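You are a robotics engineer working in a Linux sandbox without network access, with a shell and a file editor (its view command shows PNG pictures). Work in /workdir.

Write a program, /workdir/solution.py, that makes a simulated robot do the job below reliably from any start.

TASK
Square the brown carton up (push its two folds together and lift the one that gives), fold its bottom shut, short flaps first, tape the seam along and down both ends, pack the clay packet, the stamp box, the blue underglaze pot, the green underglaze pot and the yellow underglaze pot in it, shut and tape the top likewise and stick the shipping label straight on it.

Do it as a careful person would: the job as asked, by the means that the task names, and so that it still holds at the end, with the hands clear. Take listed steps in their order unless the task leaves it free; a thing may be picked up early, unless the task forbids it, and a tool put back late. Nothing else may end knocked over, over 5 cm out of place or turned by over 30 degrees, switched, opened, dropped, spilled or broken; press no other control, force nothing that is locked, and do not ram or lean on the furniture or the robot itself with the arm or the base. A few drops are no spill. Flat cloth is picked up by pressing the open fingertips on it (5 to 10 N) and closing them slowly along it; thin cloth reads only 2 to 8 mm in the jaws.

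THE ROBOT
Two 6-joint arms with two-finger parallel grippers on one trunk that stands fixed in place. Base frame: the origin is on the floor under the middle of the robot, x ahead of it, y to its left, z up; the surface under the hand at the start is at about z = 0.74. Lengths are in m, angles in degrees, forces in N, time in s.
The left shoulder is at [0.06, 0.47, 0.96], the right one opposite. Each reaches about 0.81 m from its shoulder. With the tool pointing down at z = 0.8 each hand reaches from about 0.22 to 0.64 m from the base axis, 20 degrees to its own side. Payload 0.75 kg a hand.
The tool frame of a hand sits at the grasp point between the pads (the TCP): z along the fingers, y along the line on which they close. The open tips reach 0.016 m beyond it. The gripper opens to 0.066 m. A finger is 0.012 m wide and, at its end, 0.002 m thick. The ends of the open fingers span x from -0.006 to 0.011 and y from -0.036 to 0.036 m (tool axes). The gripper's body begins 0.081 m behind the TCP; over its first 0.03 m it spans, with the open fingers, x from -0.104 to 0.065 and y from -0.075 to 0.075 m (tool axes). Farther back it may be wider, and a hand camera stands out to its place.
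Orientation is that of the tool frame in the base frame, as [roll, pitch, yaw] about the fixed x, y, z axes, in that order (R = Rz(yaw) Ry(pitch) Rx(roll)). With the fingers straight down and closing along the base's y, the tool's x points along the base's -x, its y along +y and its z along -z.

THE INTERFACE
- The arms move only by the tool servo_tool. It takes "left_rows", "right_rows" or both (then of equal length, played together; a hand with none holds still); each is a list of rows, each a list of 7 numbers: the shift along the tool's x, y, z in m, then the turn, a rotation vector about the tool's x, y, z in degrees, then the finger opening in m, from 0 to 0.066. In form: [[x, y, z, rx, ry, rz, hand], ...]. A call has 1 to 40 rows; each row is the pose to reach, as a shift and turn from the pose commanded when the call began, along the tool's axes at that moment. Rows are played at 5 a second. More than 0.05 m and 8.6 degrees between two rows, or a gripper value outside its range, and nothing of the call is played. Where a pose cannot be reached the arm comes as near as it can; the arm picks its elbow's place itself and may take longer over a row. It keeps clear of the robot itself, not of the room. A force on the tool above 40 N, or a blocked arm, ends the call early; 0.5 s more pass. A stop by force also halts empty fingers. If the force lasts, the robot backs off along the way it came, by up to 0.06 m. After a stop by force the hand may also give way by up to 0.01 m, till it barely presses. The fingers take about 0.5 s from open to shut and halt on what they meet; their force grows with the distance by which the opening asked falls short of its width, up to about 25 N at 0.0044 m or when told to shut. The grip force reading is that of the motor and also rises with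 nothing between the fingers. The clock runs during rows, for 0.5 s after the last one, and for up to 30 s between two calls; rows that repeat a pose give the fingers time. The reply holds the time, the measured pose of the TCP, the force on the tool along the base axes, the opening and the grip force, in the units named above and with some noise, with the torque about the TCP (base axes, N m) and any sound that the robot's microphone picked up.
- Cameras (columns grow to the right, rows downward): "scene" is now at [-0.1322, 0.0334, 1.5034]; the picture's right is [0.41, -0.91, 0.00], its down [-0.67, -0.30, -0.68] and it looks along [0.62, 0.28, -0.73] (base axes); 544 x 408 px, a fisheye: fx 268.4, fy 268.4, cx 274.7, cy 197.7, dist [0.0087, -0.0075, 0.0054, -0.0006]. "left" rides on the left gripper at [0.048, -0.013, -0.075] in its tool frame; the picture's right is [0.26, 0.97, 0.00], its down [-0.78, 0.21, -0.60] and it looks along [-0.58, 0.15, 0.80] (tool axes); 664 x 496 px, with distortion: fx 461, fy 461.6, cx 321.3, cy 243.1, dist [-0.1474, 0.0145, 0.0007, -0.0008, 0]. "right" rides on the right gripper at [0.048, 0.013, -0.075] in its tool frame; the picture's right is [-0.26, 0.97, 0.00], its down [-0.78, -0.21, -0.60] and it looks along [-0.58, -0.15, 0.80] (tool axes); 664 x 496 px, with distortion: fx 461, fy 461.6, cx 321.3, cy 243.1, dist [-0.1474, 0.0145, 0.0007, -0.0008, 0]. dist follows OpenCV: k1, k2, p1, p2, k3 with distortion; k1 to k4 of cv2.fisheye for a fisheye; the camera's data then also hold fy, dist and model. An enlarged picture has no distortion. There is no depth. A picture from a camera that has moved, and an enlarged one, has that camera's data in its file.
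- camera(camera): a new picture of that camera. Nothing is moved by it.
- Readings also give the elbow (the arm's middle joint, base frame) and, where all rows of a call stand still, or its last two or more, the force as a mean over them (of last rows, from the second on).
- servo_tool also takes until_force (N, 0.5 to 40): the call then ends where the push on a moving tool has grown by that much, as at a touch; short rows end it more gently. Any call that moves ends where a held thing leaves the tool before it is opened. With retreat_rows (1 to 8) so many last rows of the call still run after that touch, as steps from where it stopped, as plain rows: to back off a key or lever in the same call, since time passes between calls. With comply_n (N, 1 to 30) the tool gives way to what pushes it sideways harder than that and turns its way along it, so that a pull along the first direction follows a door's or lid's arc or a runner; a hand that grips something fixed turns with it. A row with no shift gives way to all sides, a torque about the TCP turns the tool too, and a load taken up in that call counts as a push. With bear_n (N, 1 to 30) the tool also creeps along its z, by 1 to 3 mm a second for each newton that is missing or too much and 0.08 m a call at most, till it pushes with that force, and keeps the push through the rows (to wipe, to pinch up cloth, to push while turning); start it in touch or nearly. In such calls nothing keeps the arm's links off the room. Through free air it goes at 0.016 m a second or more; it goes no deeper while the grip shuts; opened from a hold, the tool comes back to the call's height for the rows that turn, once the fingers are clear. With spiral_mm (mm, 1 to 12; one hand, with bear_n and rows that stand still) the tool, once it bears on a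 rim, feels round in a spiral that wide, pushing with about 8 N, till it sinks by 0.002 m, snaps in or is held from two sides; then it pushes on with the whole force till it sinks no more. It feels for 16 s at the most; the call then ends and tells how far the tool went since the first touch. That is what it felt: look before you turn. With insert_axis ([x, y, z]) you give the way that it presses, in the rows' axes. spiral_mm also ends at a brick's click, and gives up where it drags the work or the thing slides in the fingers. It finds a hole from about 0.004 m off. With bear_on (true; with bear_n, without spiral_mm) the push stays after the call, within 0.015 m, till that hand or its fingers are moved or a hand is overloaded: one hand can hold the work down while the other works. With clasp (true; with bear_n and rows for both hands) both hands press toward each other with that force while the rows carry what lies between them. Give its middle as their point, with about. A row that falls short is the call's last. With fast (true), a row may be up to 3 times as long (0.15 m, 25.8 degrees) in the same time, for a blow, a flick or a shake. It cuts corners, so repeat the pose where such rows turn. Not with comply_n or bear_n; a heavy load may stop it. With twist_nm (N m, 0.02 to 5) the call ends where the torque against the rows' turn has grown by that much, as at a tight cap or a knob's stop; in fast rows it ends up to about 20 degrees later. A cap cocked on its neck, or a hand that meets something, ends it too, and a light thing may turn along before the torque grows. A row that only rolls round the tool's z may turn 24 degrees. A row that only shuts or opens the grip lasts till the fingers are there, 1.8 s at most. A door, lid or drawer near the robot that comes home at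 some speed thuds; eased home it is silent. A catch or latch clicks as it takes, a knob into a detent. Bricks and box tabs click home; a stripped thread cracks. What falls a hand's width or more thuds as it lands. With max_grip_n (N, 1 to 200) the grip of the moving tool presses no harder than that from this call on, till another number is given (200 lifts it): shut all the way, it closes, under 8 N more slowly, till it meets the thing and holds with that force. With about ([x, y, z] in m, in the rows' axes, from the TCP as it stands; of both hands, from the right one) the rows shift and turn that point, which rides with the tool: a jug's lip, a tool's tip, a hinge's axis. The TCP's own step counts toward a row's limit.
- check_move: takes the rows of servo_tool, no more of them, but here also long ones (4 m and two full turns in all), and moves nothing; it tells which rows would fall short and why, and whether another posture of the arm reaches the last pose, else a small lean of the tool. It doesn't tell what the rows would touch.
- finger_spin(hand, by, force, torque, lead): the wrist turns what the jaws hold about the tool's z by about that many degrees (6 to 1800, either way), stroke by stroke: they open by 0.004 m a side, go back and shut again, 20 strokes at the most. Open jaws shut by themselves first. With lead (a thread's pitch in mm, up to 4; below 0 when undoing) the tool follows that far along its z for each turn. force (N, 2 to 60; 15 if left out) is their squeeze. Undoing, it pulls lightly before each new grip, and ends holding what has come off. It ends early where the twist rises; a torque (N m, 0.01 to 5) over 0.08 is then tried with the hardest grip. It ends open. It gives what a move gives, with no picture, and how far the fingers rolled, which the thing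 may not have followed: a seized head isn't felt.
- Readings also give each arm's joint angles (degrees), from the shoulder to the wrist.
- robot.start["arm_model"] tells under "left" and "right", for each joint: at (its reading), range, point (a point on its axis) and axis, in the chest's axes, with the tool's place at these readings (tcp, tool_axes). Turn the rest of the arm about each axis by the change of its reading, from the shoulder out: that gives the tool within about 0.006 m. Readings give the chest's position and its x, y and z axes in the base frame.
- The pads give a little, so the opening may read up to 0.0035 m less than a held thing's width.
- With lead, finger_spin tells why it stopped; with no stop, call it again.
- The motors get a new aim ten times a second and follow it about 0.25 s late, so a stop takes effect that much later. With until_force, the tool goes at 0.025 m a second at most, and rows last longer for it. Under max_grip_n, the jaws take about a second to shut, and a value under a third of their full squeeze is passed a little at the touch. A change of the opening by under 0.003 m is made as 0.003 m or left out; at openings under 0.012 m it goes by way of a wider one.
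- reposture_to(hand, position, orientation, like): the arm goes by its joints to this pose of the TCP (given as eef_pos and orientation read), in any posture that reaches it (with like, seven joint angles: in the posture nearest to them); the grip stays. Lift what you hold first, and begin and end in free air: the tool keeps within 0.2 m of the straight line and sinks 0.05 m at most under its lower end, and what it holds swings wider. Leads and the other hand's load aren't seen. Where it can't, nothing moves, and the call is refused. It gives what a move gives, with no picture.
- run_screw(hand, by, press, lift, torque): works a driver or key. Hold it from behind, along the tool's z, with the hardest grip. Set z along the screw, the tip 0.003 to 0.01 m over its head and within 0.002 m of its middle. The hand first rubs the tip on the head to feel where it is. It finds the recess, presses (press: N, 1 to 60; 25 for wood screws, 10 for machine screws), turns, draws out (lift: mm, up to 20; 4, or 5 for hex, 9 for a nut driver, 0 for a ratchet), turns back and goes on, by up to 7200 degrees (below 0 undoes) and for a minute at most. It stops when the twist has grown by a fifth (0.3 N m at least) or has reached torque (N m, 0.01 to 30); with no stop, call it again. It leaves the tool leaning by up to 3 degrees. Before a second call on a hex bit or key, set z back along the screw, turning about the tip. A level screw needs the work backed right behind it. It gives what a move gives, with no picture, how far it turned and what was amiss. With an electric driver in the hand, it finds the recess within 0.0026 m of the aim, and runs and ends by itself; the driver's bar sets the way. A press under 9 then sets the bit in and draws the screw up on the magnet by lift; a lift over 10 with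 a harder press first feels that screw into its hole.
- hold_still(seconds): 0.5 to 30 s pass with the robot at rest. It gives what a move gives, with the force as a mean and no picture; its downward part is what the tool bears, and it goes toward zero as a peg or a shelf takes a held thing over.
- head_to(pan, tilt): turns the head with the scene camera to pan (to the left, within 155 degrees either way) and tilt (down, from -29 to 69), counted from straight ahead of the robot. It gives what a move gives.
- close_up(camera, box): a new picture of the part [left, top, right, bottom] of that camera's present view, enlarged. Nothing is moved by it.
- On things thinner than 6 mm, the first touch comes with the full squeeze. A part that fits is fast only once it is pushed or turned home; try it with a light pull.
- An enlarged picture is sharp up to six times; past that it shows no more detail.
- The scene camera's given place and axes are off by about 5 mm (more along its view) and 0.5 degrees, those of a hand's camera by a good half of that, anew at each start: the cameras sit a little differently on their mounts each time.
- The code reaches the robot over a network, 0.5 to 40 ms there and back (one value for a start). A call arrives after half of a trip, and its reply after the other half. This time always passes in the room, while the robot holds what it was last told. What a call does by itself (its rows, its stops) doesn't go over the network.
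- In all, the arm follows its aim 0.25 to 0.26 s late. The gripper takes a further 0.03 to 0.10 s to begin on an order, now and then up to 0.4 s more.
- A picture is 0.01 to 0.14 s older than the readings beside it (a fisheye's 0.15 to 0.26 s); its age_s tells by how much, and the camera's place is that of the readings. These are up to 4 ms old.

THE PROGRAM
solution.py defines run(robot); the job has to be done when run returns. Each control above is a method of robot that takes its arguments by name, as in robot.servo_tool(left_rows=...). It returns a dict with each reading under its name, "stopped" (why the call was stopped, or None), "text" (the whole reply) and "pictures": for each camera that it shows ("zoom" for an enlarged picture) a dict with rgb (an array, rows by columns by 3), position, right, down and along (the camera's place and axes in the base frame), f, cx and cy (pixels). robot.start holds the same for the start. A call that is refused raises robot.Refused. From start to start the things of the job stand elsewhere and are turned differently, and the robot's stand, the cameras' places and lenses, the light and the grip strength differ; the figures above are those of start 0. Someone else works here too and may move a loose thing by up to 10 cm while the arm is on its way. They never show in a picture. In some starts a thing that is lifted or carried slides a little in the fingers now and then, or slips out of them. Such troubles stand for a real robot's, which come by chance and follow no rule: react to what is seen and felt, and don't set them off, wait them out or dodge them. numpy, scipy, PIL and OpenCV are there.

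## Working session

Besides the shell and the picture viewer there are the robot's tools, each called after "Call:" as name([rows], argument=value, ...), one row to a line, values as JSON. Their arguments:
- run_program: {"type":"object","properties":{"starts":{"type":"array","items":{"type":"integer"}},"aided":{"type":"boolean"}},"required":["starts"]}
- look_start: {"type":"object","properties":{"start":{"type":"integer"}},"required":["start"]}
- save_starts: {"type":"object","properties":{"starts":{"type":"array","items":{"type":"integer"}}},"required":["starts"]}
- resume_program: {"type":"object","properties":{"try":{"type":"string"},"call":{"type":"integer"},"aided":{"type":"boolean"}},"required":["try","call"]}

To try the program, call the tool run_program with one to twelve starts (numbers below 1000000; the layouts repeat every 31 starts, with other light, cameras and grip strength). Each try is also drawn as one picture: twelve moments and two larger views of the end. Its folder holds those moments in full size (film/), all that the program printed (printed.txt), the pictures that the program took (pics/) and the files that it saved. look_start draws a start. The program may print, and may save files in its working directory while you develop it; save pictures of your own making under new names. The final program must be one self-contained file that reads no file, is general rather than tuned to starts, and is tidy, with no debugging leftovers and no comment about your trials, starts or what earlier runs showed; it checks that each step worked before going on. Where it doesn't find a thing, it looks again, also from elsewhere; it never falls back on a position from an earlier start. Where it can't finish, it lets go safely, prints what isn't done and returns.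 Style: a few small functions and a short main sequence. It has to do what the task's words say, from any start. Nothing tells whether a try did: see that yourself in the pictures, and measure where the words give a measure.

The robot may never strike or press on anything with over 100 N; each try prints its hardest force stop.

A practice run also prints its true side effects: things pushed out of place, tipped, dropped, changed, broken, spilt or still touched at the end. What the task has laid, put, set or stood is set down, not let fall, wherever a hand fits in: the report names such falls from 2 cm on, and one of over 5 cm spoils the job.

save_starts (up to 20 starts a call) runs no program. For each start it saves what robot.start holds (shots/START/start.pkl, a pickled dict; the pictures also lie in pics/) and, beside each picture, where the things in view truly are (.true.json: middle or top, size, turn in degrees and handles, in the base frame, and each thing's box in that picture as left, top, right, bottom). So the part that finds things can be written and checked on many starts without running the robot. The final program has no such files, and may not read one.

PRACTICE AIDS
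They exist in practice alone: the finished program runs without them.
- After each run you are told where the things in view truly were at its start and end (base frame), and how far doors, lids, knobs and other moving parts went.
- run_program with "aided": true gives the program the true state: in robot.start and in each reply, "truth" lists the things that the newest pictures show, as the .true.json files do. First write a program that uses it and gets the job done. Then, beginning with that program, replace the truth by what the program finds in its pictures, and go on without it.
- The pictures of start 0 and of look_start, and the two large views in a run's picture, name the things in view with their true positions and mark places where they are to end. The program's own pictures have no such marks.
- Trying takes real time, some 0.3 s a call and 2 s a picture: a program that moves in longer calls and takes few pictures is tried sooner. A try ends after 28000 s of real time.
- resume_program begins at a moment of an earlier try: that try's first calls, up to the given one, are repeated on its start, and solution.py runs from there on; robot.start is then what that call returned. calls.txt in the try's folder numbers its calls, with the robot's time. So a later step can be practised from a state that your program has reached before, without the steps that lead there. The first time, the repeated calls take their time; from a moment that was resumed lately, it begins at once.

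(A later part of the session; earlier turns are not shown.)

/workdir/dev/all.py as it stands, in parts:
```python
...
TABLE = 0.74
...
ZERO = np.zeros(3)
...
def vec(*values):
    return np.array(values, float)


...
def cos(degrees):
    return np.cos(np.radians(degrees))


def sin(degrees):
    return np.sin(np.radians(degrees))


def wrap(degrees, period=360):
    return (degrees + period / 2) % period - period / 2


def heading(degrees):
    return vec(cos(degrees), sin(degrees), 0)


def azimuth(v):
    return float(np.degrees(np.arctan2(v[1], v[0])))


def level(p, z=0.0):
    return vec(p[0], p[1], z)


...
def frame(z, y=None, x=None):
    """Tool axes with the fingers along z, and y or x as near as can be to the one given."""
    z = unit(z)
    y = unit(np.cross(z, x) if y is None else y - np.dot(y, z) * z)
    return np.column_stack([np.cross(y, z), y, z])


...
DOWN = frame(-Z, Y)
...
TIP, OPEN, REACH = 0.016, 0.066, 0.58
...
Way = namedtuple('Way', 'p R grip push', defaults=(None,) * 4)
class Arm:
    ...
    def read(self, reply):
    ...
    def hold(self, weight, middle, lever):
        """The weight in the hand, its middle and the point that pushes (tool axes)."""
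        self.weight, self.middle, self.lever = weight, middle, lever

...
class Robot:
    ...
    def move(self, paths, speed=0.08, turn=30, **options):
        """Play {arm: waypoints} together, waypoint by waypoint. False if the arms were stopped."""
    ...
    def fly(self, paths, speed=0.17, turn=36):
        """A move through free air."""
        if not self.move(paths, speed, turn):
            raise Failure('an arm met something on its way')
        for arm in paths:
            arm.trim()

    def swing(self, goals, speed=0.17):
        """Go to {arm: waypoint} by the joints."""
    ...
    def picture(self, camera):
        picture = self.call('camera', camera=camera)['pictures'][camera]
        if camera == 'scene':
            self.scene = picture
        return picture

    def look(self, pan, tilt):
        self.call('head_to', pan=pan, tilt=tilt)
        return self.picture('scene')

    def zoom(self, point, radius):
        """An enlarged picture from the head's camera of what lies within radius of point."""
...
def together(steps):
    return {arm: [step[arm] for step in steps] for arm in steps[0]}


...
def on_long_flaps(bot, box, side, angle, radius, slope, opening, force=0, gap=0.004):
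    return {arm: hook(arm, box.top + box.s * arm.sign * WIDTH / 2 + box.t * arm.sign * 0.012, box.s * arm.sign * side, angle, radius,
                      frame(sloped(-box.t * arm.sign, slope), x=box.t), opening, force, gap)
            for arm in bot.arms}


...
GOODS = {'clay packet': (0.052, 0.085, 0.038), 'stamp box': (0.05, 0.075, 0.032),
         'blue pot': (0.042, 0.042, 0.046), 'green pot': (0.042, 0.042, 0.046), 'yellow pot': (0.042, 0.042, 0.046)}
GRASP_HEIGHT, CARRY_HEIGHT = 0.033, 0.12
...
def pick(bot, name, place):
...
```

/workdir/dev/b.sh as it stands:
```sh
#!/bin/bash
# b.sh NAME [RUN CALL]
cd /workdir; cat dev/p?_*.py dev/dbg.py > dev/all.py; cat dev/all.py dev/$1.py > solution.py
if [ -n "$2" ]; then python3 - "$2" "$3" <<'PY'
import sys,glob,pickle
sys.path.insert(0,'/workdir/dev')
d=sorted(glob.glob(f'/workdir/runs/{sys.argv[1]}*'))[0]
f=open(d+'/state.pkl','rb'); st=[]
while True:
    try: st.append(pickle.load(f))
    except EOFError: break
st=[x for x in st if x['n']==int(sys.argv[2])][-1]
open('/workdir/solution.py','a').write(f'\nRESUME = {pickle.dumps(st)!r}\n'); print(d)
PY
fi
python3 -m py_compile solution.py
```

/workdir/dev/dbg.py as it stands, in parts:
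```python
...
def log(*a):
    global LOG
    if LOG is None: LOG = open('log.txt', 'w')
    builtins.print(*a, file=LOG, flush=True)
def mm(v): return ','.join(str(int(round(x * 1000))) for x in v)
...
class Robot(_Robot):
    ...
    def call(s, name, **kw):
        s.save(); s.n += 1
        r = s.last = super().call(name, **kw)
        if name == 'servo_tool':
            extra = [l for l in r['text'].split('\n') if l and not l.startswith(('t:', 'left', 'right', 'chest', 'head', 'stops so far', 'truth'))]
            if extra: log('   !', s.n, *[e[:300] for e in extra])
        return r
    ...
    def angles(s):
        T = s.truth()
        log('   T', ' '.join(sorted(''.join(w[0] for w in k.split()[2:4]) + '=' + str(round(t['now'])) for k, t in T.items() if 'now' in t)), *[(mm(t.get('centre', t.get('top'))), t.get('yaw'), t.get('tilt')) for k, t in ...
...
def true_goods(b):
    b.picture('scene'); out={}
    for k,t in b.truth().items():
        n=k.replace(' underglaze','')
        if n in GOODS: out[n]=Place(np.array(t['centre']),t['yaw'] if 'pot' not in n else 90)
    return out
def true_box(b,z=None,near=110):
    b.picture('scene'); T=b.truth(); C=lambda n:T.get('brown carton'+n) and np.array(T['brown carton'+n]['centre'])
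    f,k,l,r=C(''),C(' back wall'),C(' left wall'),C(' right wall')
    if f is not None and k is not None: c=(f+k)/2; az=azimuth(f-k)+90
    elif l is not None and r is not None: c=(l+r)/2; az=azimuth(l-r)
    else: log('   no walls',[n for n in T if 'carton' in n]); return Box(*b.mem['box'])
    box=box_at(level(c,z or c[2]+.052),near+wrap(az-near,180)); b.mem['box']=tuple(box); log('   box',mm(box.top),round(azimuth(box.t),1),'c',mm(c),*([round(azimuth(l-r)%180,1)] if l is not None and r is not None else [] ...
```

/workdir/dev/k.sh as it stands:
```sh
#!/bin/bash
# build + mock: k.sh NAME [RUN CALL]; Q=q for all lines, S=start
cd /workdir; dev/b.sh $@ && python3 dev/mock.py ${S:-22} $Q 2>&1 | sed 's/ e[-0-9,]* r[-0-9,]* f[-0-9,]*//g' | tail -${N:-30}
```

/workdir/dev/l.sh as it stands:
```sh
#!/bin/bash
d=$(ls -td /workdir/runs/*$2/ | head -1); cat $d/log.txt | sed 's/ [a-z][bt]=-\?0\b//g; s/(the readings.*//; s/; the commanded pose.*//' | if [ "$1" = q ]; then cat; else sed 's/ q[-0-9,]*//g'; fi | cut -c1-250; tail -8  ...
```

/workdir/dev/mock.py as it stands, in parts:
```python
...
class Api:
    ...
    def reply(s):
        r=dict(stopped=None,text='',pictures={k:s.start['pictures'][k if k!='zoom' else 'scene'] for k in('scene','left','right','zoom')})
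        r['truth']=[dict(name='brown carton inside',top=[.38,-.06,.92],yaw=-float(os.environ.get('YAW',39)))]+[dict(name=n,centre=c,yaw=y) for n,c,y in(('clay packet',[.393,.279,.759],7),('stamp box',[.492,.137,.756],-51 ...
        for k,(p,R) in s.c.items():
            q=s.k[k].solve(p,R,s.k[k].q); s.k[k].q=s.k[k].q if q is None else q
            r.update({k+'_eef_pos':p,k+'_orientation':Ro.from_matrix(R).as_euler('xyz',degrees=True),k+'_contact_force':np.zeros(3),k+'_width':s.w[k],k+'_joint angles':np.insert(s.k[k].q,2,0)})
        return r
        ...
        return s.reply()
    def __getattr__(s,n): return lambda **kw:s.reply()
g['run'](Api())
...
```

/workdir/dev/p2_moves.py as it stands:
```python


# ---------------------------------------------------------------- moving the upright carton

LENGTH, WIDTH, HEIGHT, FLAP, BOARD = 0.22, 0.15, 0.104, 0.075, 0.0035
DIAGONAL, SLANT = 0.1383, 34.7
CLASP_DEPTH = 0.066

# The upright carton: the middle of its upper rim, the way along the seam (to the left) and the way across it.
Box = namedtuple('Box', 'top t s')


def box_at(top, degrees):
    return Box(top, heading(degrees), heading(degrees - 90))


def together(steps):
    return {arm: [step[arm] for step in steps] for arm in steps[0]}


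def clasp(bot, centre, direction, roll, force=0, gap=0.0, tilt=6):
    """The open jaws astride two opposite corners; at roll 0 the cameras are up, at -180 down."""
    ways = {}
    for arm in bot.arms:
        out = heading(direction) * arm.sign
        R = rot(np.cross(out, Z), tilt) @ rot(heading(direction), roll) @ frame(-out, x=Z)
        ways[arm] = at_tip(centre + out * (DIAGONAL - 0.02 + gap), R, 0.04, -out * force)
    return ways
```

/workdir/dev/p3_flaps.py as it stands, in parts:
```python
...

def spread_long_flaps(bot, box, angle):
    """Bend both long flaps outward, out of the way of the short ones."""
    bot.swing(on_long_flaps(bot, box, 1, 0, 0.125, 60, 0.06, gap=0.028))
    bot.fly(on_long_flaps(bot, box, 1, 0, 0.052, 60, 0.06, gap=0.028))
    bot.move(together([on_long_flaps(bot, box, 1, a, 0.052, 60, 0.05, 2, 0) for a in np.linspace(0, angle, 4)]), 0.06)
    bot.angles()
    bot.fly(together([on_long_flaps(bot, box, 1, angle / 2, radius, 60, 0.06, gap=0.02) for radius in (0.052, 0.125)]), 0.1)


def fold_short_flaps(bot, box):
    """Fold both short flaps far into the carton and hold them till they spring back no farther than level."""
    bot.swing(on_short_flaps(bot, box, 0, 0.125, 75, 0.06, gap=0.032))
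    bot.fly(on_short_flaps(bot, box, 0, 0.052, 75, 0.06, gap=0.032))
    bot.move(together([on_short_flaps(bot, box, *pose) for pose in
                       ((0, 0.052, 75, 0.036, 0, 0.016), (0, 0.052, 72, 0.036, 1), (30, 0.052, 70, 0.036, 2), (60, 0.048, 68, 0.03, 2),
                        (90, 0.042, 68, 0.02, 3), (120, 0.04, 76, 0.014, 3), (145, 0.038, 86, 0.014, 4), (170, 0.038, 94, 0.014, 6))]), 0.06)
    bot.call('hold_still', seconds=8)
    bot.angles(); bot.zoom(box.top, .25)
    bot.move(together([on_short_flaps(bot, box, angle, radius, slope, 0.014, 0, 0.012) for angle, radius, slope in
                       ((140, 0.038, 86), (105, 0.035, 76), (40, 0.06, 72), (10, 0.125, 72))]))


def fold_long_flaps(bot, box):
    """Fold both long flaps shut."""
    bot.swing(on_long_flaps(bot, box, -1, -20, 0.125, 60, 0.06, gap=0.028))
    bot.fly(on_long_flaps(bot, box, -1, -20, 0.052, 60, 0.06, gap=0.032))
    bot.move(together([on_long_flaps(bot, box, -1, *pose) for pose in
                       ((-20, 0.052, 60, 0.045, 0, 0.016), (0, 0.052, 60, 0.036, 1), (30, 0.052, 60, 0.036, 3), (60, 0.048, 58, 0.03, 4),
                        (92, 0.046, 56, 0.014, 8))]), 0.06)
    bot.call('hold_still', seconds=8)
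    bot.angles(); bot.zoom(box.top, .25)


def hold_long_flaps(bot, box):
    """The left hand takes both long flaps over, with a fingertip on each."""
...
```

```bash
cd /workdir; python3 - <<'E'
s=open('dev/mock.py').read()
s=s.replace("        for k,(p,R) in s.c.items():","        bx=s.box=getattr(s,'box',None) or [eval(x) for x in os.environ.get('BOX','.375,-.053,.851,78').split(';')]; x,y,z,az=bx[min(getattr(s,'cams',0)-1,len(bx)-1)]; e=np.array([np.sin(np.radians(az)),-np.cos(np.radians(az)),0])*.077\n        r['truth']+=[dict(name='brown carton'+n,centre=np.array([x,y,z-.052])+e*k) for n,k in(('',1),(' back wall',-1))]\n        for k,(p,R) in s.c.items():")
s=s.replace("    def __getattr__(s,n): return lambda **kw:s.reply()","    def camera(s,**kw): s.cams+=1; return s.reply()\n    cams=0; box=None\n    def __getattr__(s,n): return lambda **kw:s.reply()")
open('dev/mock.py','w').write(s)
E
BOX='.375,-.053,.851,78;.36,.06,.851,90' Q=q dev/k.sh e13 054 184; cat tmp/log.txt | head -20
```

```text
/workdir/runs/054_start22

   box 360,60,851 90.0 c 360,60,799
   T  ('380,-60,920', -39.0, None) ('437,60,799', None, None)
pinch L p359,170,901 e-1,0,-1 r0,0,0 f0,0,0 w0 q45,18,96,0,65,45 | R p360,-50,901 e0,0,-1 r0,0,0 f0,0,0 w0 q54,36,67,0,77,54 |
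   T  ('380,-60,920', -39.0, None) ('437,60,799', None, None)
   box 360,60,851 90.0 c 360,60,799
   T  ('380,-60,920', -39.0, None) ('437,60,799', None, None)
   T  ('380,-60,920', -39.0, None) ('437,60,799', None, None)
   T  ('380,-60,920', -39.0, None) ('437,60,799', None, None)
   box 360,60,851 90.0 c 360,60,799
   T  ('380,-60,920', -39.0, None) ('437,60,799', None, None)
   T  ('380,-60,920', -39.0, None) ('437,60,799', None, None)
   box 360,60,851 90.0 c 360,60,799
   T  ('380,-60,920', -39.0, None) ('437,60,799', None, None)
```

```bash
cd /workdir; sed -i 's/    def camera(s,\*\*kw): s.cams+=1; return s.reply()/    def camera(s,**kw): s.cams+=1; return s.reply()/' dev/mock.py; BOX='.375,-.053,.851,78;.375,-.053,.851,78;.36,.06,.851,90' Q=q dev/k.sh e13 054 184; head -3 tmp/log.txt
```

```text
/workdir/runs/054_start22

   box 375,-53,851 78.0 c 375,-53,799
   T  ('380,-60,920', -39.0, None) ('450,-69,799', None, None)
pinch L p398,55,901 e0,0,-1 r0,0,0 f0,0,0 w0 q51,40,59,0,81,39 | R p352,-161,901 e-1,0,-1 r0,0,0 f0,0,0 w0 q47,19,96,0,66,59 |
```

Call:
resume_program(try="054_start22", call=184, aided=true)

```text
start 22: the program ran to its end; ended at 390 s after 20 calls; force stops 1, the hardest at 46 N; side effects: carton front top is still touched; picture: runs/055_start22/film.png
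truly, at the start (base frame, m): brown carton middle [0.429, -0.042, 0.742], turned -90.0 degrees; clay packet middle [0.393, 0.279, 0.759], turned 7.0 degrees; brown carton inside top [0.38, -0.042, 0.818], turned -90.0 degrees; stamp box middle [0.492, 0.137, 0.756], turned -51.0 degrees; blue underglaze pot middle [0.34, 0.128, 0.763], turned -78.0 degrees; green underglaze pot middle [0.501, 0.263, 0.763], turned 10.0 degrees; yellow underglaze pot middle [0.318, 0.215, 0.763], turned 116.0 degrees; shipping label middle [0.613, 0.182, 0.815], turned -79.0 degrees; brown carton left bottom flap middle [0.339, -0.007, 0.748], turned to 0.0 degrees (shut 90.0, open 0.0); brown carton front bottom flap middle [0.335, -0.042, 0.742], turned to 0.0 degrees (shut 90.0, open 0.0); label feeder middle [0.639, 0.186, 0.777], turned -79.0 degrees; brown carton left wall middle [0.429, -0.007, 0.748], turned to 2.0 degrees (shut 90.0, open 0.0); brown carton back bottom flap middle [0.335, -0.192, 0.751], turned to 0.0 degrees (shut 90.0, open 0.0); brown carton left top flap middle [0.519, -0.007, 0.748], turned to 0.0 degrees (shut 90.0, open 0.0); brown carton back wall middle [0.429, -0.192, 0.751], turned to 178.0 degrees (shut 90.0, open 0.0); middle mould piece middle [0.5, 0.579, 0.779], turned -85.0 degrees
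truly, at the end (base frame, m): brown carton middle [0.5, 0.067, 0.822], turned -91.0 degrees; clay packet middle [0.499, 0.45, 0.759], turned 91.0 degrees; brown carton inside top [0.432, 0.069, 0.76], turned -91.0 degrees; stamp box middle [0.504, 0.36, 0.756], turned -91.0 degrees; blue underglaze pot middle [0.391, 0.358, 0.763], turned -78.0 degrees; green underglaze pot middle [0.391, 0.448, 0.763], turned 10.0 degrees; yellow underglaze pot middle [0.28, 0.45, 0.763], turned 116.0 degrees; shipping label middle [0.613, 0.182, 0.815], turned -79.0 degrees; brown carton front top flap middle [0.49, 0.068, 0.915], turned to -9.1 degrees (shut 90.0, open 0.0); brown carton back top flap middle [0.322, 0.065, 0.886], turned to -16.4 degrees (shut 90.0, open 0.0); brown carton left top flap middle [0.413, 0.207, 0.884], turned to -49.3 degrees (shut 90.0, open 0.0); brown carton left wall middle [0.426, 0.178, 0.809], turned to 87.4 degrees (shut 90.0, open 0.0); brown carton front bottom flap middle [0.471, 0.068, 0.761], turned to 90.3 degrees (shut 90.0, open 0.0); brown carton right top flap middle [0.41, -0.075, 0.885], turned to -49.0 degrees (shut 90.0, open 0.0); brown carton left bottom flap middle [0.435, 0.139, 0.759], turned to 91.1 degrees (shut 90.0, open 0.0); brown carton right wall middle [0.422, -0.046, 0.809], turned to 87.4 degrees (shut 90.0, open 0.0)
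truly, parts that move: brown carton left bottom flap turns from 90 (shut) to 0 (open) degrees: 0 at the start, 0 to 95.2 on the way, 91.1 at the end; brown carton front bottom flap turns from 90 (shut) to 0 (open) degrees: 0 at the start, 0 to 90.5 on the way, 90.3 at the end; brown carton left wall turns from 90 (shut) to 0 (open) degrees: 2 at the start, 2 to 88.5 on the way, 87.4 at the end; brown carton back bottom flap turns from 90 (shut) to 0 (open) degrees: 0 at the start, 0 to 88.8 on the way, 88.8 at the end; brown carton left top flap turns from 90 (shut) to 0 (open) degrees: 0 at the start, -85.9 to 2.1 on the way, -49.3 at the end; brown carton back wall turns from 90 (shut) to 0 (open) degrees: 178 at the start, 91.5 to 178 on the way, 92.6 at the end; brown carton back top flap turns from 90 (shut) to 0 (open) degrees: 0.3 at the start, -28.6 to 0.3 on the way, -16.4 at the end; brown carton right wall turns from 90 (shut) to 0 (open) degrees: 88.5 at the start, 87.4 to 88.5 on the way, 87.4 at the end
```

```bash
cd /workdir; dev/l.sh; python3 dev/m.py - 3 430
```

```text
   box 374,-53,851 80.7 c 374,-53,799 78.1
   T bb=89 bt=-1 bw=93 fb=90 ft=1 lw=87 rw=87 ('450,-65,797', -102.0, 89)
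pinch L p398,63,896 e6,7,-6 r1,0,1 f-1,4,0 w2 | R p357,-165,900 e1,-4,-2 r-1,0,0 f-2,-6,7 w3 |
   T bb=89 bt=-1 bw=93 fb=90 ft=1 lt=2 lw=87 rt=1 rw=87 ('453,-64,797', -103.0, 89)
   box 364,65,851 88.5 c 364,65,800 86.2
   T bt=-1 bw=93 ft=1 lb=95 lw=87 rb=94 rt=-1 rw=87 ('440,63,799', -94.0, 89)
   T bt=-1 bw=93 ft=1 lb=93 lt=-86 lw=87 rb=92 rt=-85 rw=87 ('437,67,801', -92.0, 91)
   T bt=-1 bw=93 ft=1 lb=92 lt=-86 lw=87 rb=92 rt=-85 rw=87 ('437,67,801', -92.0, 91)
   box 363,66,851 90.4 c 363,66,799 88.2
   T bt=-1 bw=93 ft=1 lb=92 lt=-50 lw=87 rb=91 rt=-49 rw=87 ('440,66,797', -92.0, 89)
   ! 201 stopped in row 11 (left hand): the force on the tool passed its limit at 46 N 
201 L p483,67,914 e0,0,0 r0,0,0 f-7,6,8 w17 | R p271,46,906 e0,0,0 r0,0,0 f5,-1,6 w11 |
   T bb=89 bt=-28 bw=93 fb=90 ft=-23 lt=-49 lw=87 rt=-49 rw=87 ('453,46,797', -98.0, 89)
   ! 204 stopped in row 7 (left hand): the held thing left the tool
204 L p486,91,949 e0,0,0 r0,0,0 f-3,2,-2 w14 | R p230,45,948 e0,0,0 r0,0,0 f0,0,0 w15 |
FAILURE an arm met something on its way [('main', 657), ('fly', 243)]
/workdir/runs/055_start22 3
```

View /workdir/tmp/m.png

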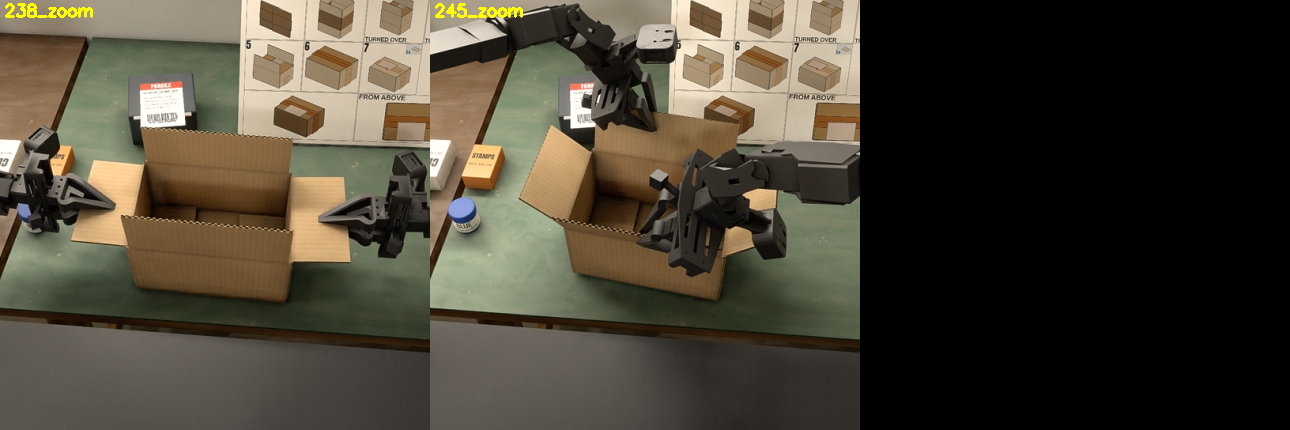

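```bash
cd /workdir; tail -12 runs/055_start22/calls.txt | cut -c1-100 | tr '\n' ';'
cat > dev/e14.py <<'E'
def main(b):
    L,R=b.arms; b.quiet=True
    box=true_box(b,.851,90); b.angles()
    b.swing(on_long_flaps(b, box, 1, 0, 0.125, 60, 0.06, gap=0.028))
    b.fly(on_long_flaps(b, box, 1, 0, 0.052, 60, 0.06, gap=0.028))
    b.move(together([on_long_flaps(b, box, 1, a, r, 60, w, f, 0) for a,r,w,f in ((0,.052,.05,1),(30,.052,.045,2),(60,.052,.045,2),(90,.052,.045,2),(106,.052,.04,2))]), 0.06)
    b.call('hold_still',seconds=25); b.zoom(box.top,.28); b.angles()
    b.fly(together([on_long_flaps(b, box, 1, a, radius, 60, .045, gap=0.015) for a,radius in ((80,.05),(50,.05),(30,.125))]), 0.1)
    b.swing({L:Way(vec(.3,.4,1.0),DOWN),R:Way(vec(.3,-.4,1.05),DOWN)})
    box=true_box(b,.851,90); b.angles(); b.zoom(box.top,.25)
    b.swing({L:Way(vec(.25,.25,1.15),DOWN)}); G=true_goods(b); log(G)
    for name,side,path in (('stamp box',1,[(-.04,.008)]),('clay packet',1,[(.025,.008),(-.028,.008),(.05,.008)]),('yellow pot',1,[(-.018,.004),(.03,.004),(.016,.002)]),('blue pot',1,[(-.013,.043)]),('green pot',-1,[(-.013,-.043)])):
        h=.04 if 'pot' in name else .033
        global GRASP_HEIGHT; GRASP_HEIGHT=h
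        pick(b,name,G[name])
        Rr=frame(-Z,x=-box.s*side); at=lambda ts,z:Way(level(box.top+box.t*ts[0]+box.s*ts[1],TABLE+h+z),Rr)
        b.fly({L:Way(level(L.goal.p,.97))}); b.swing({L:at(path[0],.19)}); b.fly({L:at(path[0],.08)},.1); b.picture('left')
        b.move({L:[at(p,.014) for p in path]},.05); log(L); b.zoom(box.top,.22)
        b.move({L:at(path[-1],.003)},.04); log(L)
        b.move({L:[Way(grip=min(OPEN, GOODS[name][0] + 0.008))] * 3}, max_grip_n=200); b.fly({L:at(path[-1],.19)},.1); b.picture('left')
        box2=true_box(b,.851,90); b.angles(); log({k:mm([(v.p-box2.top)@box2.t,(v.p-box2.top)@box2.s,v.p[2]]) for k,v in true_goods(b).items()})
    b.swing({L:Way(vec(.3,.4,1.0),DOWN)}); b.zoom(box.top,.2)
E
BOX='.363,.066,.851,90' Q=q dev/k.sh e14 055 198
```

```text
193 359.2 s camera;194 363.2 s servo_tool;195 369.8 s hold_still;196 369.8 s close_up;197 373.3 s servo_tool;198 373.4 s camera;199 377.0 s servo_tool;200 378.1 s servo_tool;201 380.7 s servo_tool;202 387.3 s hold_still;203 387.3 s close_up;204 389.9 s servo_tool;/workdir/runs/055_start22
```

Call:
resume_program(try="055_start22", call=198, aided=true)

```text
start 22: the program ran to its end; ended at 544 s after 99 calls; force stops 0; side effects: yellow underglaze pot was let fall 2 cm into its place; picture: runs/056_start22/film.png
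truly, at the start (base frame, m): brown carton middle [0.429, -0.042, 0.742], turned -90.0 degrees; clay packet middle [0.393, 0.279, 0.759], turned 7.0 degrees; brown carton inside top [0.38, -0.042, 0.818], turned -90.0 degrees; stamp box middle [0.492, 0.137, 0.756], turned -51.0 degrees; blue underglaze pot middle [0.34, 0.128, 0.763], turned -78.0 degrees; green underglaze pot middle [0.501, 0.263, 0.763], turned 10.0 degrees; yellow underglaze pot middle [0.318, 0.215, 0.763], turned 116.0 degrees; shipping label middle [0.613, 0.182, 0.815], turned -79.0 degrees; brown carton left bottom flap middle [0.339, -0.007, 0.748], turned to 0.0 degrees (shut 90.0, open 0.0); brown carton front bottom flap middle [0.335, -0.042, 0.742], turned to 0.0 degrees (shut 90.0, open 0.0); label feeder middle [0.639, 0.186, 0.777], turned -79.0 degrees; brown carton left wall middle [0.429, -0.007, 0.748], turned to 2.0 degrees (shut 90.0, open 0.0); brown carton back bottom flap middle [0.335, -0.192, 0.751], turned to 0.0 degrees (shut 90.0, open 0.0); brown carton left top flap middle [0.519, -0.007, 0.748], turned to 0.0 degrees (shut 90.0, open 0.0); brown carton back wall middle [0.429, -0.192, 0.751], turned to 178.0 degrees (shut 90.0, open 0.0); middle mould piece middle [0.5, 0.579, 0.779], turned -85.0 degrees
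truly, at the end (base frame, m): brown carton middle [0.438, 0.108, 0.797], turned -90.0 degrees; clay packet middle [0.382, 0.115, 0.763], turned 93.0 degrees; brown carton inside top [0.361, 0.108, 0.748], turned -90.0 degrees; stamp box middle [0.38, 0.021, 0.763], turned -88.0 degrees; blue underglaze pot middle [0.392, 0.029, 0.802], turned -127.0 degrees; green underglaze pot middle [0.314, 0.046, 0.777], turned -172.0 degrees; yellow underglaze pot middle [0.395, 0.07, 0.77], turned 114.0 degrees; shipping label middle [0.613, 0.182, 0.815], turned -79.0 degrees; brown carton left top flap middle [0.36, 0.255, 0.855], turned to -81.3 degrees (shut 90.0, open 0.0); brown carton left wall middle [0.362, 0.217, 0.797], turned to 87.5 degrees (shut 90.0, open 0.0); brown carton back top flap middle [0.253, 0.103, 0.875], turned to -55.3 degrees (shut 90.0, open 0.0); brown carton left bottom flap middle [0.363, 0.179, 0.746], turned to 89.9 degrees (shut 90.0, open 0.0); middle mould piece middle [0.5, 0.579, 0.779], turned -85.0 degrees; red tape gun middle [0.465, -0.493, 0.769], turned -17.0 degrees; brown carton back wall middle [0.284, 0.102, 0.797], turned to 92.5 degrees (shut 90.0, open 0.0); brown carton front top flap middle [0.475, 0.108, 0.863], turned to -75.6 degrees (shut 90.0, open 0.0)
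truly, parts that move: brown carton left bottom flap turns from 90 (shut) to 0 (open) degrees: 0 at the start, 0 to 95.1 on the way, 89.9 at the end; brown carton front bottom flap turns from 90 (shut) to 0 (open) degrees: 0 at the start, 0 to 90.3 on the way, 90.1 at the end; brown carton left wall turns from 90 (shut) to 0 (open) degrees: 2 at the start, 2 to 87.5 on the way, 87.5 at the end; brown carton back bottom flap turns from 90 (shut) to 0 (open) degrees: 0 at the start, 0 to 90.3 on the way, 90.2 at the end; brown carton left top flap turns from 90 (shut) to 0 (open) degrees: 0 at the start, -155.7 to 2.1 on the way, -81.3 at the end; brown carton back wall turns from 90 (shut) to 0 (open) degrees: 178 at the start, 92.5 to 178 on the way, 92.5 at the end; brown carton right top flap turns from 90 (shut) to 0 (open) degrees: -0 at the start, -85.4 to 0.6 on the way, -49.2 at the end; brown carton right wall turns from 90 (shut) to 0 (open) degrees: 87.4 at the start, 87.4 to 87.5 on the way, 87.5 at the end
```

```bash
cd /workdir; dev/l.sh; python3 dev/m.py - 4 400
```

```text
   box 363,66,851 90.4 c 363,66,799 88.2
   T bt=-1 bw=93 ft=1 lb=92 lt=-50 lw=87 rt=-49 rw=87 ('440,66,797', -92.0, 89)
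   T bb=89 bt=-94 bw=93 fb=90 ft=-127 lb=92 lw=87 rw=87 ('441,57,800', -94.0, 91) ('365,62,749', -94.0, None)
   no walls ['brown carton', 'brown carton inside', 'brown carton left top flap', 'brown carton left wall', 'brown carton back top flap', 'brown carton right top flap', 'brown carton left bottom flap']
   T bt=-55 lb=92 lt=-49 lw=87 rt=-49 ('433,61,797', -92.0, 89) ('356,64,749', -92.0, None)
{'clay packet': Place(p=array([0.499, 0.45 , 0.759]), yaw=91.0), 'stamp box': Place(p=array([0.504, 0.36 , 0.756]), yaw=-91.0), 'blue pot': Place(p=array([0.391, 0.358, 0.763]), yaw=90), 'green pot': Place(p=array([0.391, 0.448, 0.763]), yaw=90), 'ye
   grip stamp box 0.0498
L p372,26,787 e1,0,0 r0,0,0 f1,-1,2 w50 |
L p372,25,783 e1,0,7 r0,0,0 f-4,4,9 w50 |
   box 356,60,851 90.7 c 356,60,798
   T bt=-55 bw=93 fb=90 ft=-76 lt=-49 rb=90 rt=-49 rw=87 ('433,61,797', -92.0, 89) ('356,64,749', -92.0, None)
{'clay packet': '388,148,759', 'stamp box': '-38,16,764', 'blue pot': '298,39,763', 'green pot': '388,40,763', 'yellow pot': '391,-71,763'}
   grip clay packet 0.0526
L p372,117,781 e2,2,-6 r0,1,0 f5,-6,-7 w53 |
L p374,117,778 e3,1,2 r0,0,0 f-1,1,3 w53 |
   box 354,104,851 89.6 c 354,104,798 87.4
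   T bt=-55 bw=93 fb=90 ft=-76 lt=-49 lw=87 rt=-49 rw=87 ('431,104,797', -93.0, 89) ('354,108,749', -93.0, None)
{'clay packet': '10,20,763', 'stamp box': '-76,14,764', 'blue pot': '254,35,763', 'green pot': '344,35,763', 'yellow pot': '345,-76,763'}
   grip yellow pot 0.0395
L p373,71,815 e8,-11,21 r-3,-2,0 f-2,3,17 w39 |
L p375,71,803 e10,-10,20 r-3,-2,0 f4,-1,21 w40 |
   box 351,111,851 90.0 c 351,111,798 87.4
   T bt=-55 bw=93 ft=-76 lt=-49 lw=87 rb=90 rt=-49 rw=87 ('428,111,797', -93.0, 89) ('351,114,749', -93.0, None)
{'clay packet': '10,20,763', 'stamp box': '-78,14,764', 'blue pot': '247,40,763', 'green pot': '337,40,763', 'yellow pot': '-33,22,793'}
   grip blue pot 0.0395
L p412,42,818 e6,-11,24 r-3,-2,0 f-6,6,29 w39 |
L p413,40,818 e7,-13,35 r-3,-2,0 f-7,8,36 w39 |
   box 378,114,851 101.2 c 378,114,797
   T bb=90 bt=-54 bw=92 fb=90 ft=-76 rb=90 rt=-48 rw=88 ('453,129,797', -81.0, 90) ('377,117,748', -81.0, None)
{'clay packet': '10,21,763', 'stamp box': '-85,12,763', 'blue pot': '-76,25,802', 'green pot': '325,78,763', 'yellow pot': '-36,32,770'}
   grip green pot 0.0395
L p322,51,805 e2,-1,11 r0,0,0 f-2,6,20 w39 |
L p324,48,795 e4,-5,12 r-1,-1,0 f4,0,4 w39 |
   box 361,105,851 92.2 c 361,105,797
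   T bb=90 bt=-55 bw=92 ft=-76 lt=-81 rb=90 rt=-49 rw=88 ('438,108,797', -90.0, 90) ('361,108,748', -90.0, None)
{'clay packet': '9,21,763', 'stamp box': '-85,16,763', 'blue pot': '-77,28,802', 'green pot': '-57,-49,777', 'yellow pot': '-36,33,770'}
/workdir/runs/056_start22 20
```

View /workdir/tmp/m.png

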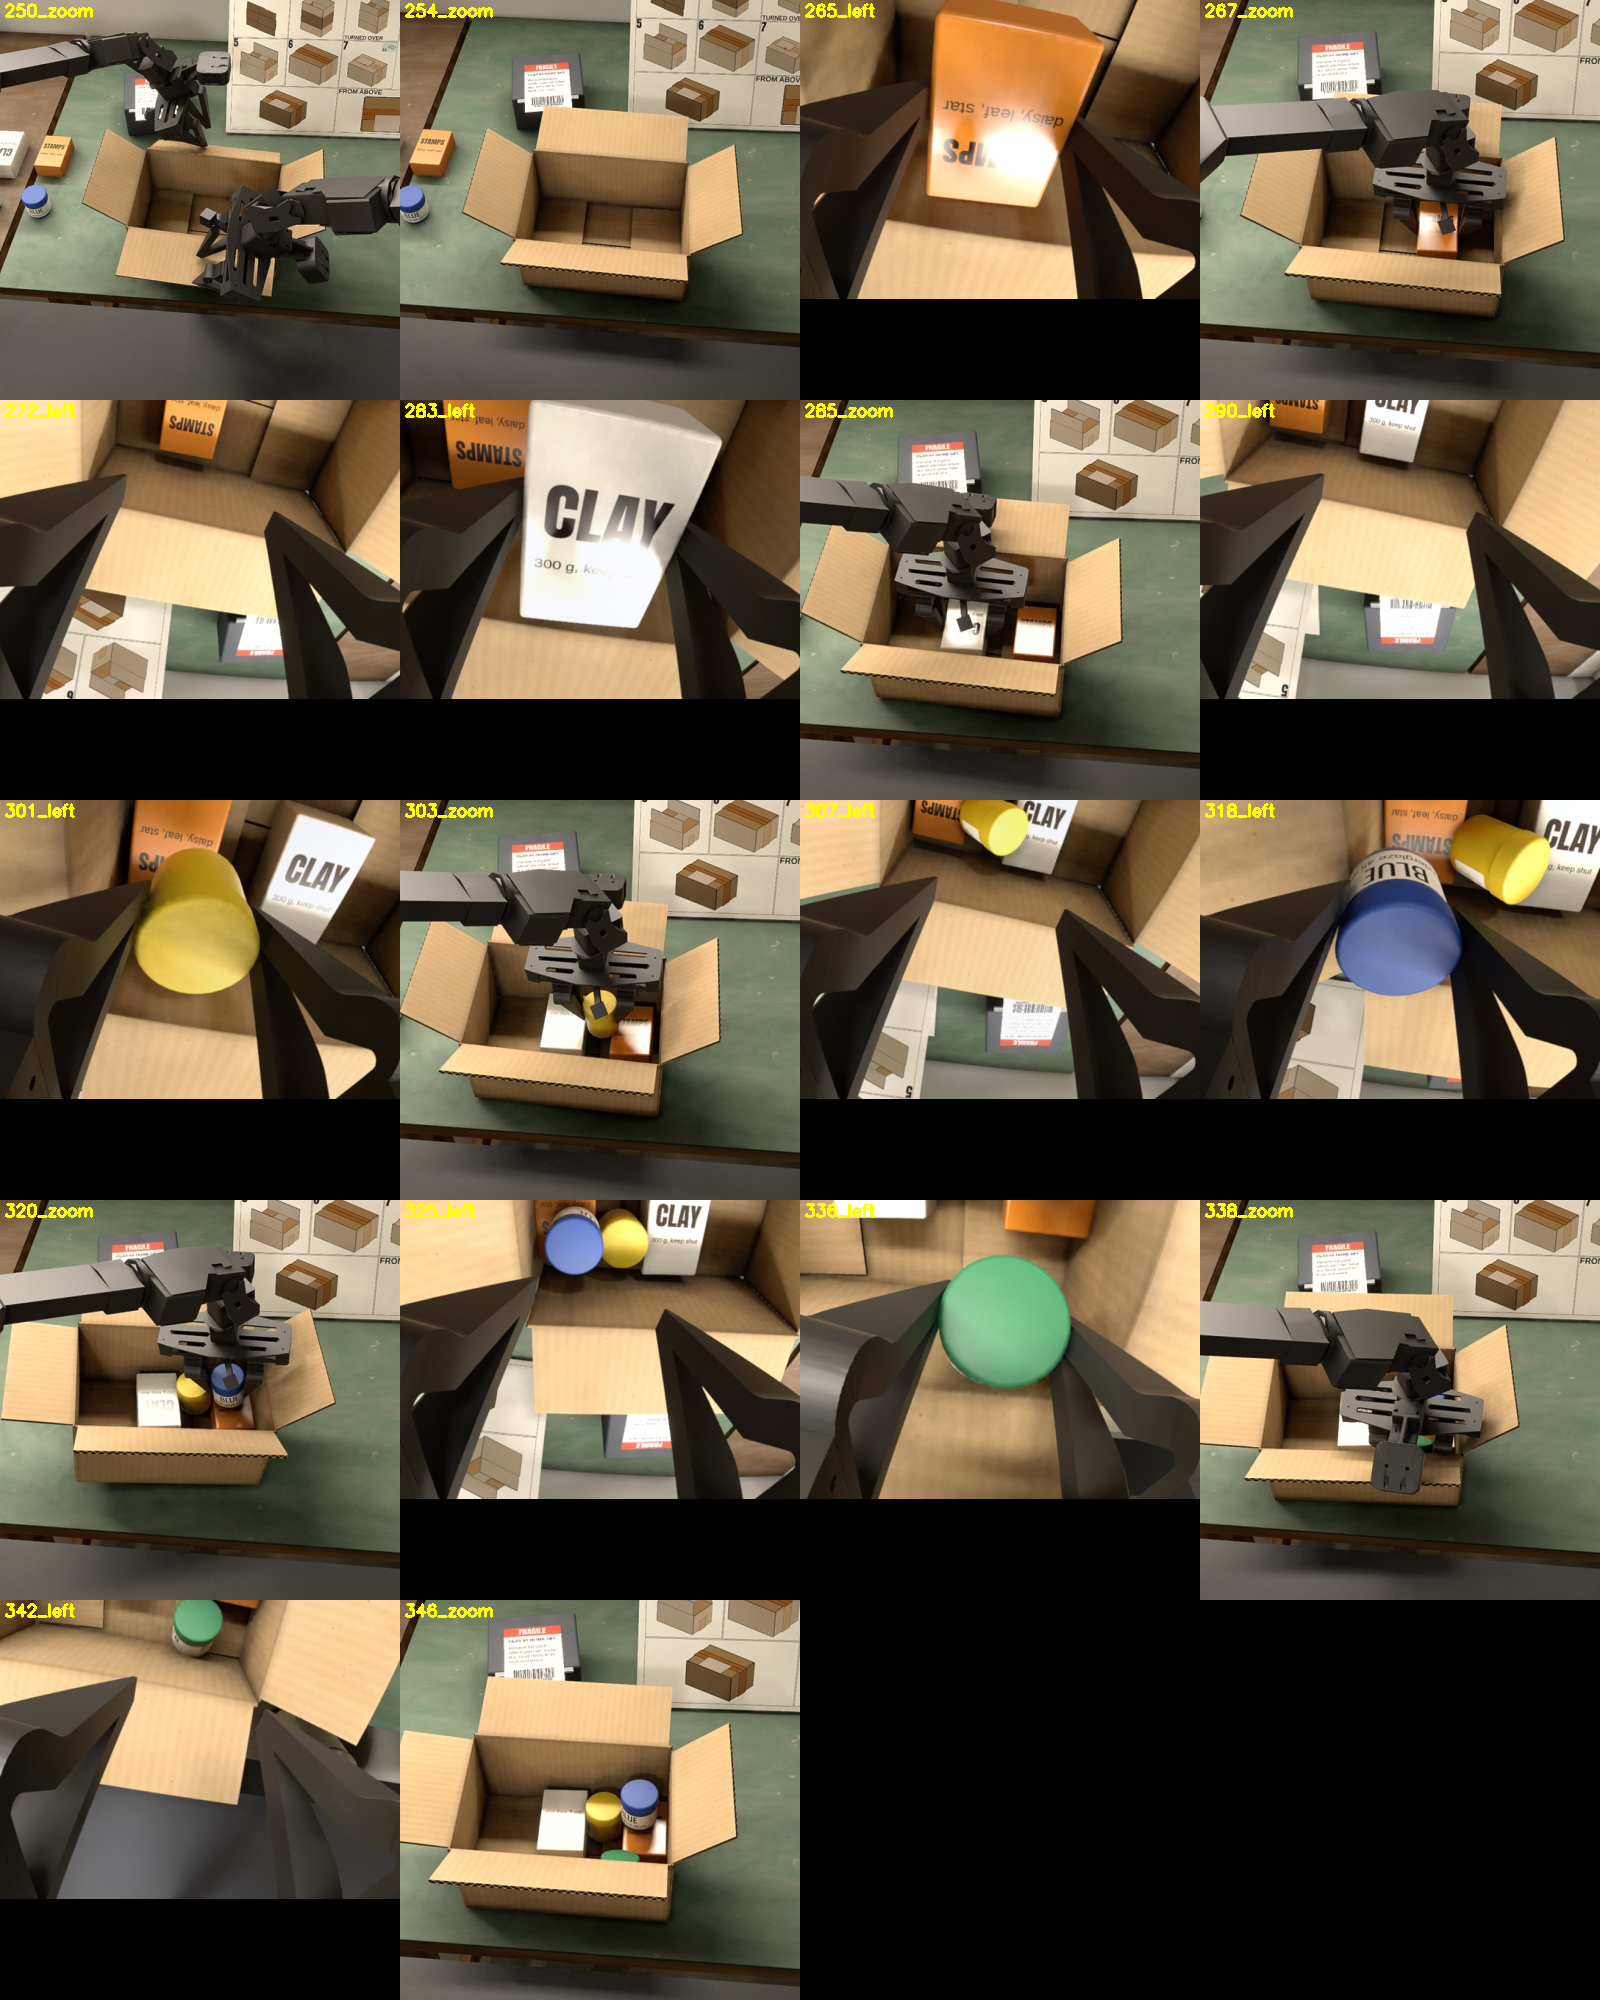

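```bash
cd /workdir
python3 - <<'E'
s=open('dev/p2_moves.py').read()
s+='''

def along_short_flaps(bot, box, angle, radius, opening, lift=0):
    """Each hand along a short flap that leans outward by angle, the flap between its jaws."""
    ways = {}
    for arm in bot.arms:
        out = box.t * arm.sign
        along = Z * cos(angle) + out * sin(angle)
        ways[arm] = Way(box.top - Z * 0.004 + out * LENGTH / 2 + along * radius, frame(-along, x=-box.s), opening, Z * lift)
    return ways


def only(arms, ways):
    return {arm: ways[arm] for arm in arms}


def pinch_short_flaps(bot, arms, box, angle):
    bot.swing(only(arms, along_short_flaps(bot, box, angle, 0.14, OPEN)))
    bot.fly(only(arms, along_short_flaps(bot, box, angle, 0.055, OPEN)), 0.1)
    bot.move({arm: [Way(grip=grip) for grip in (0.045, 0.03, 0.02, 0.012, 0, 0, 0)] for arm in arms})


def bend_short_flaps(bot, box, start, end):
    bot.move(together([along_short_flaps(bot, box, angle, 0.055, 0) for angle in np.linspace(start, end, 6)]), 0.06)


def drag(bot, box, goal, lift):
    """Move the carton by its upright short flaps."""
    turn = azimuth(goal.t) - azimuth(box.t)
    path = [box_at(box.top + (goal.top - box.top) * k + Z * 0.003, azimuth(box.t) + turn * k) for k in np.linspace(0, 1, 5)]
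    bot.move(together([along_short_flaps(bot, at, 0, 0.055, 0, lift) for at in path] + [along_short_flaps(bot, goal, 0, 0.055, 0)]), 0.06)


def let_go_of_short_flaps(bot, arms, box, angle):
    bot.move(only(arms, together([along_short_flaps(bot, box, angle, radius, opening)
                                  for radius, opening in ((0.055, 0.02), (0.055, 0.04), (0.055, 0.06), (0.14, 0.06))])), 0.1)
'''
open('dev/p2_moves.py','w').write(s)
s=open('dev/p3_flaps.py').read()
a=s.index('def spread_long_flaps'); b=s.index('def fold_short_flaps')
s=s[:a]+'''def spread_long_flaps(bot, box, angle, seconds):
    """Bend both long flaps outward; they stay at about half that angle."""
    bot.swing(on_long_flaps(bot, box, 1, 0, 0.125, 60, 0.06, gap=0.028))
    bot.fly(on_long_flaps(bot, box, 1, 0, 0.052, 60, 0.06, gap=0.028))
    bot.move(together([on_long_flaps(bot, box, 1, a, 0.052, 60, 0.046, 2, 0) for a in np.linspace(0, angle, 5)]), 0.06)
    bot.call('hold_still', seconds=seconds)
    bot.angles()
    bot.fly(together([on_long_flaps(bot, box, 1, angle * share, radius, 60, 0.05, gap=0.018)
                      for share, radius in ((0.75, 0.052), (0.5, 0.052), (0.3, 0.125))]), 0.1)


'''+s[b:]
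s=s.replace('''def fold_long_flaps(bot, box):
    """Fold both long flaps shut."""
    bot.swing(on_long_flaps(bot, box, -1, -20, 0.125, 60, 0.06, gap=0.028))
    bot.fly(on_long_flaps(bot, box, -1, -20, 0.052, 60, 0.06, gap=0.032))
    bot.move(together([on_long_flaps(bot, box, -1, *pose) for pose in
                       ((-20, 0.052, 60, 0.045, 0, 0.016), (0, 0.052, 60, 0.036, 1), (30, 0.052, 60, 0.036, 3), (60, 0.048, 58, 0.03, 4),
                        (92, 0.046, 56, 0.014, 8))]), 0.06)''','''def fold_long_flaps(bot, box, spread):
    """Fold both long flaps shut, which lean outward by about spread."""
    outside = on_long_flaps(bot, box, -1, -spread, 0.066, 60, 0.03, gap=0.032)
    bot.swing({arm: way._replace(p=level(way.p, box.top[2] + 0.125)) for arm, way in outside.items()})
    bot.fly(outside, 0.1)
    bot.move(together([on_long_flaps(bot, box, -1, *pose) for pose in
                       ((-spread, 0.056, 60, 0.046, 0, 0.016), (-spread / 2, 0.054, 60, 0.046, 1), (0, 0.052, 60, 0.04, 1),
                        (30, 0.052, 60, 0.036, 3), (60, 0.048, 58, 0.03, 4), (92, 0.046, 56, 0.014, 8))]), 0.06)''')
open('dev/p3_flaps.py','w').write(s)
E
cat > dev/p5_items.py <<'E'


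# ---------------------------------------------------------------- the goods

# The width is what the jaws take, at the height grasp.
Kind = namedtuple('Kind', 'width length height grasp weight')
POT = Kind(0.042, 0.042, 0.046, 0.038, 0.8)
GOODS = {'stamp box': Kind(0.05, 0.075, 0.032, 0.031, 0.6), 'clay packet': Kind(0.052, 0.085, 0.038, 0.031, 3),
         'yellow pot': POT, 'blue pot': POT, 'green pot': POT}
CARRY_HEIGHT = 0.12

# The way of each just over the carton's floor (along the seam, across it); it pushes the one before to the end wall.
# The flat goods lie at the ends, so that the short flaps have room to fold in.
PACKING = {'stamp box': [(-0.04, 0.004)], 'clay packet': [(0.025, 0.004), (-0.026, 0.004), (0.05, 0.004)],
           'yellow pot': [(-0.018, 0.004), (0.033, 0.004), (0.016, 0)], 'blue pot': [(-0.016, 0.043)], 'green pot': [(-0.016, -0.043)]}

# Where one of the goods stands, and the direction of its width.
Place = namedtuple('Place', 'p yaw')


def upright(arm, point, yaw, grip=None):
    """The hand straight down at point, closing along yaw, its camera the way that suits the wrist."""
    toward = azimuth(point - arm.shoulder)
    return Way(point, frame(-Z, heading(toward + 90 + wrap(yaw - toward - 90, 180))), grip)


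def travel(bot, arm, way, height):
    """Up to that height, and on it to over way."""
    if arm.goal.p[2] < height - 0.005:
        bot.fly({arm: Way(level(arm.goal.p, height))})
    bot.swing({arm: way._replace(p=level(way.p, height))})


def pick(bot, name, place, height):
    left, kind = bot.left, GOODS[name]
    way = upright(left, level(place.p, TABLE + kind.grasp), place.yaw, OPEN)
    travel(bot, left, way, height)
    bot.fly({left: way._replace(p=way.p + Z * 0.04)})
    bot.fly({left: way}, 0.06)
    bot.move({left: [Way(grip=0)] * 6}, max_grip_n=18)
    log('   grip', name, left.width)
    left.hold(kind.weight, ZERO, ZERO)
    bot.fly({left: Way(level(way.p, height))}, 0.12)


def set_down(bot, name, point, height):
    left = bot.left
    bot.move({left: Way(point - Z * 0.002)}, 0.04)
    log('   down', left)
    left.hold(0, ZERO, ZERO)
    bot.move({left: [Way(grip=GOODS[name].width + 0.008)] * 3}, max_grip_n=200)
    bot.fly({left: Way(level(point, height))}, 0.12)


def park(bot, name, place, spot):
    left, height = bot.left, TABLE + CARRY_HEIGHT
    pick(bot, name, place, height)
    way = upright(left, level(spot, TABLE + GOODS[name].grasp), 90)
    travel(bot, left, way, height)
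    bot.fly({left: Way(way.p + Z * 0.02)}, 0.1)
    set_down(bot, name, way.p, height)


def pack(bot, name, place, box):
    left, height = bot.left, box.top[2] + 0.12
    pick(bot, name, place, height)
    path = [level(box.top + box.t * t + box.s * s, TABLE + 0.004 + GOODS[name].grasp) for t, s in PACKING[name]]
    travel(bot, left, Way(path[0], frame(-Z, x=-box.s if PACKING[name][0][1] > 0 else box.s)), height)
    bot.fly({left: Way(path[0] + Z * 0.07)}, 0.12)
    bot.move({left: [Way(point + Z * 0.014) for point in path]}, 0.05)
    log('   in', left)
    set_down(bot, name, path[-1], height)
E
cat > dev/e13.py <<'E'
def main(b):
    L,R=b.arms; b.look(5,50); b.quiet=True
    b.fly({a:Way(a.goal.p+Z*.08) for a in b.arms})
    box=true_box(b,.851,90); spread_long_flaps(b,box,100,5); box=true_box(b,.851,90); b.angles()
    P=box_at(vec(.36,.06,.851),90)
    pinch_short_flaps(b,b.arms,box,0); drag(b,box,P,.5); bend_short_flaps(b,P,0,85); b.call('hold_still',seconds=5); bend_short_flaps(b,P,85,60)
    let_go_of_short_flaps(b,[L],P,60); travel(b,L,Way(vec(.25,.25,0),DOWN),1.1)
    box=true_box(b,.851,90); b.angles(); G=true_goods(b)
    for name in PACKING:
        pack(b,name,G[name],box)
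    travel(b,L,Way(vec(.3,.4,0),DOWN),1.0); box=true_box(b,.851,90); b.angles(); b.zoom(box.top,.2)
    log({k:mm([(v.p-box.top)@box.t,(v.p-box.top)@box.s,v.p[2]]) for k,v in true_goods(b).items()})
    pinch_short_flaps(b,[L],P,50); bend_short_flaps(b,P,55,0); W=box_at(vec(.4,-.06,.851),138); drag(b,P,W,2); b.angles(); let_go_of_short_flaps(b,b.arms,W,0)
    box=true_box(b,.851,138); b.angles(); fold_short_flaps(b,box); box=true_box(b,.851,138); b.angles(); b.zoom(box.top,.2)
    fold_long_flaps(b,box,58); hold_long_flaps(b,box); b.angles(); b.zoom(box.top,.2)
E
BOX='.375,-.053,.851,78;.375,-.053,.851,78;.36,.06,.851,90;.36,.06,.851,90;.36,.06,.851,90;.36,.06,.851,90;.4,-.06,.851,138' Q=q dev/k.sh e13 054 184
```

```text
/workdir/runs/054_start22
```

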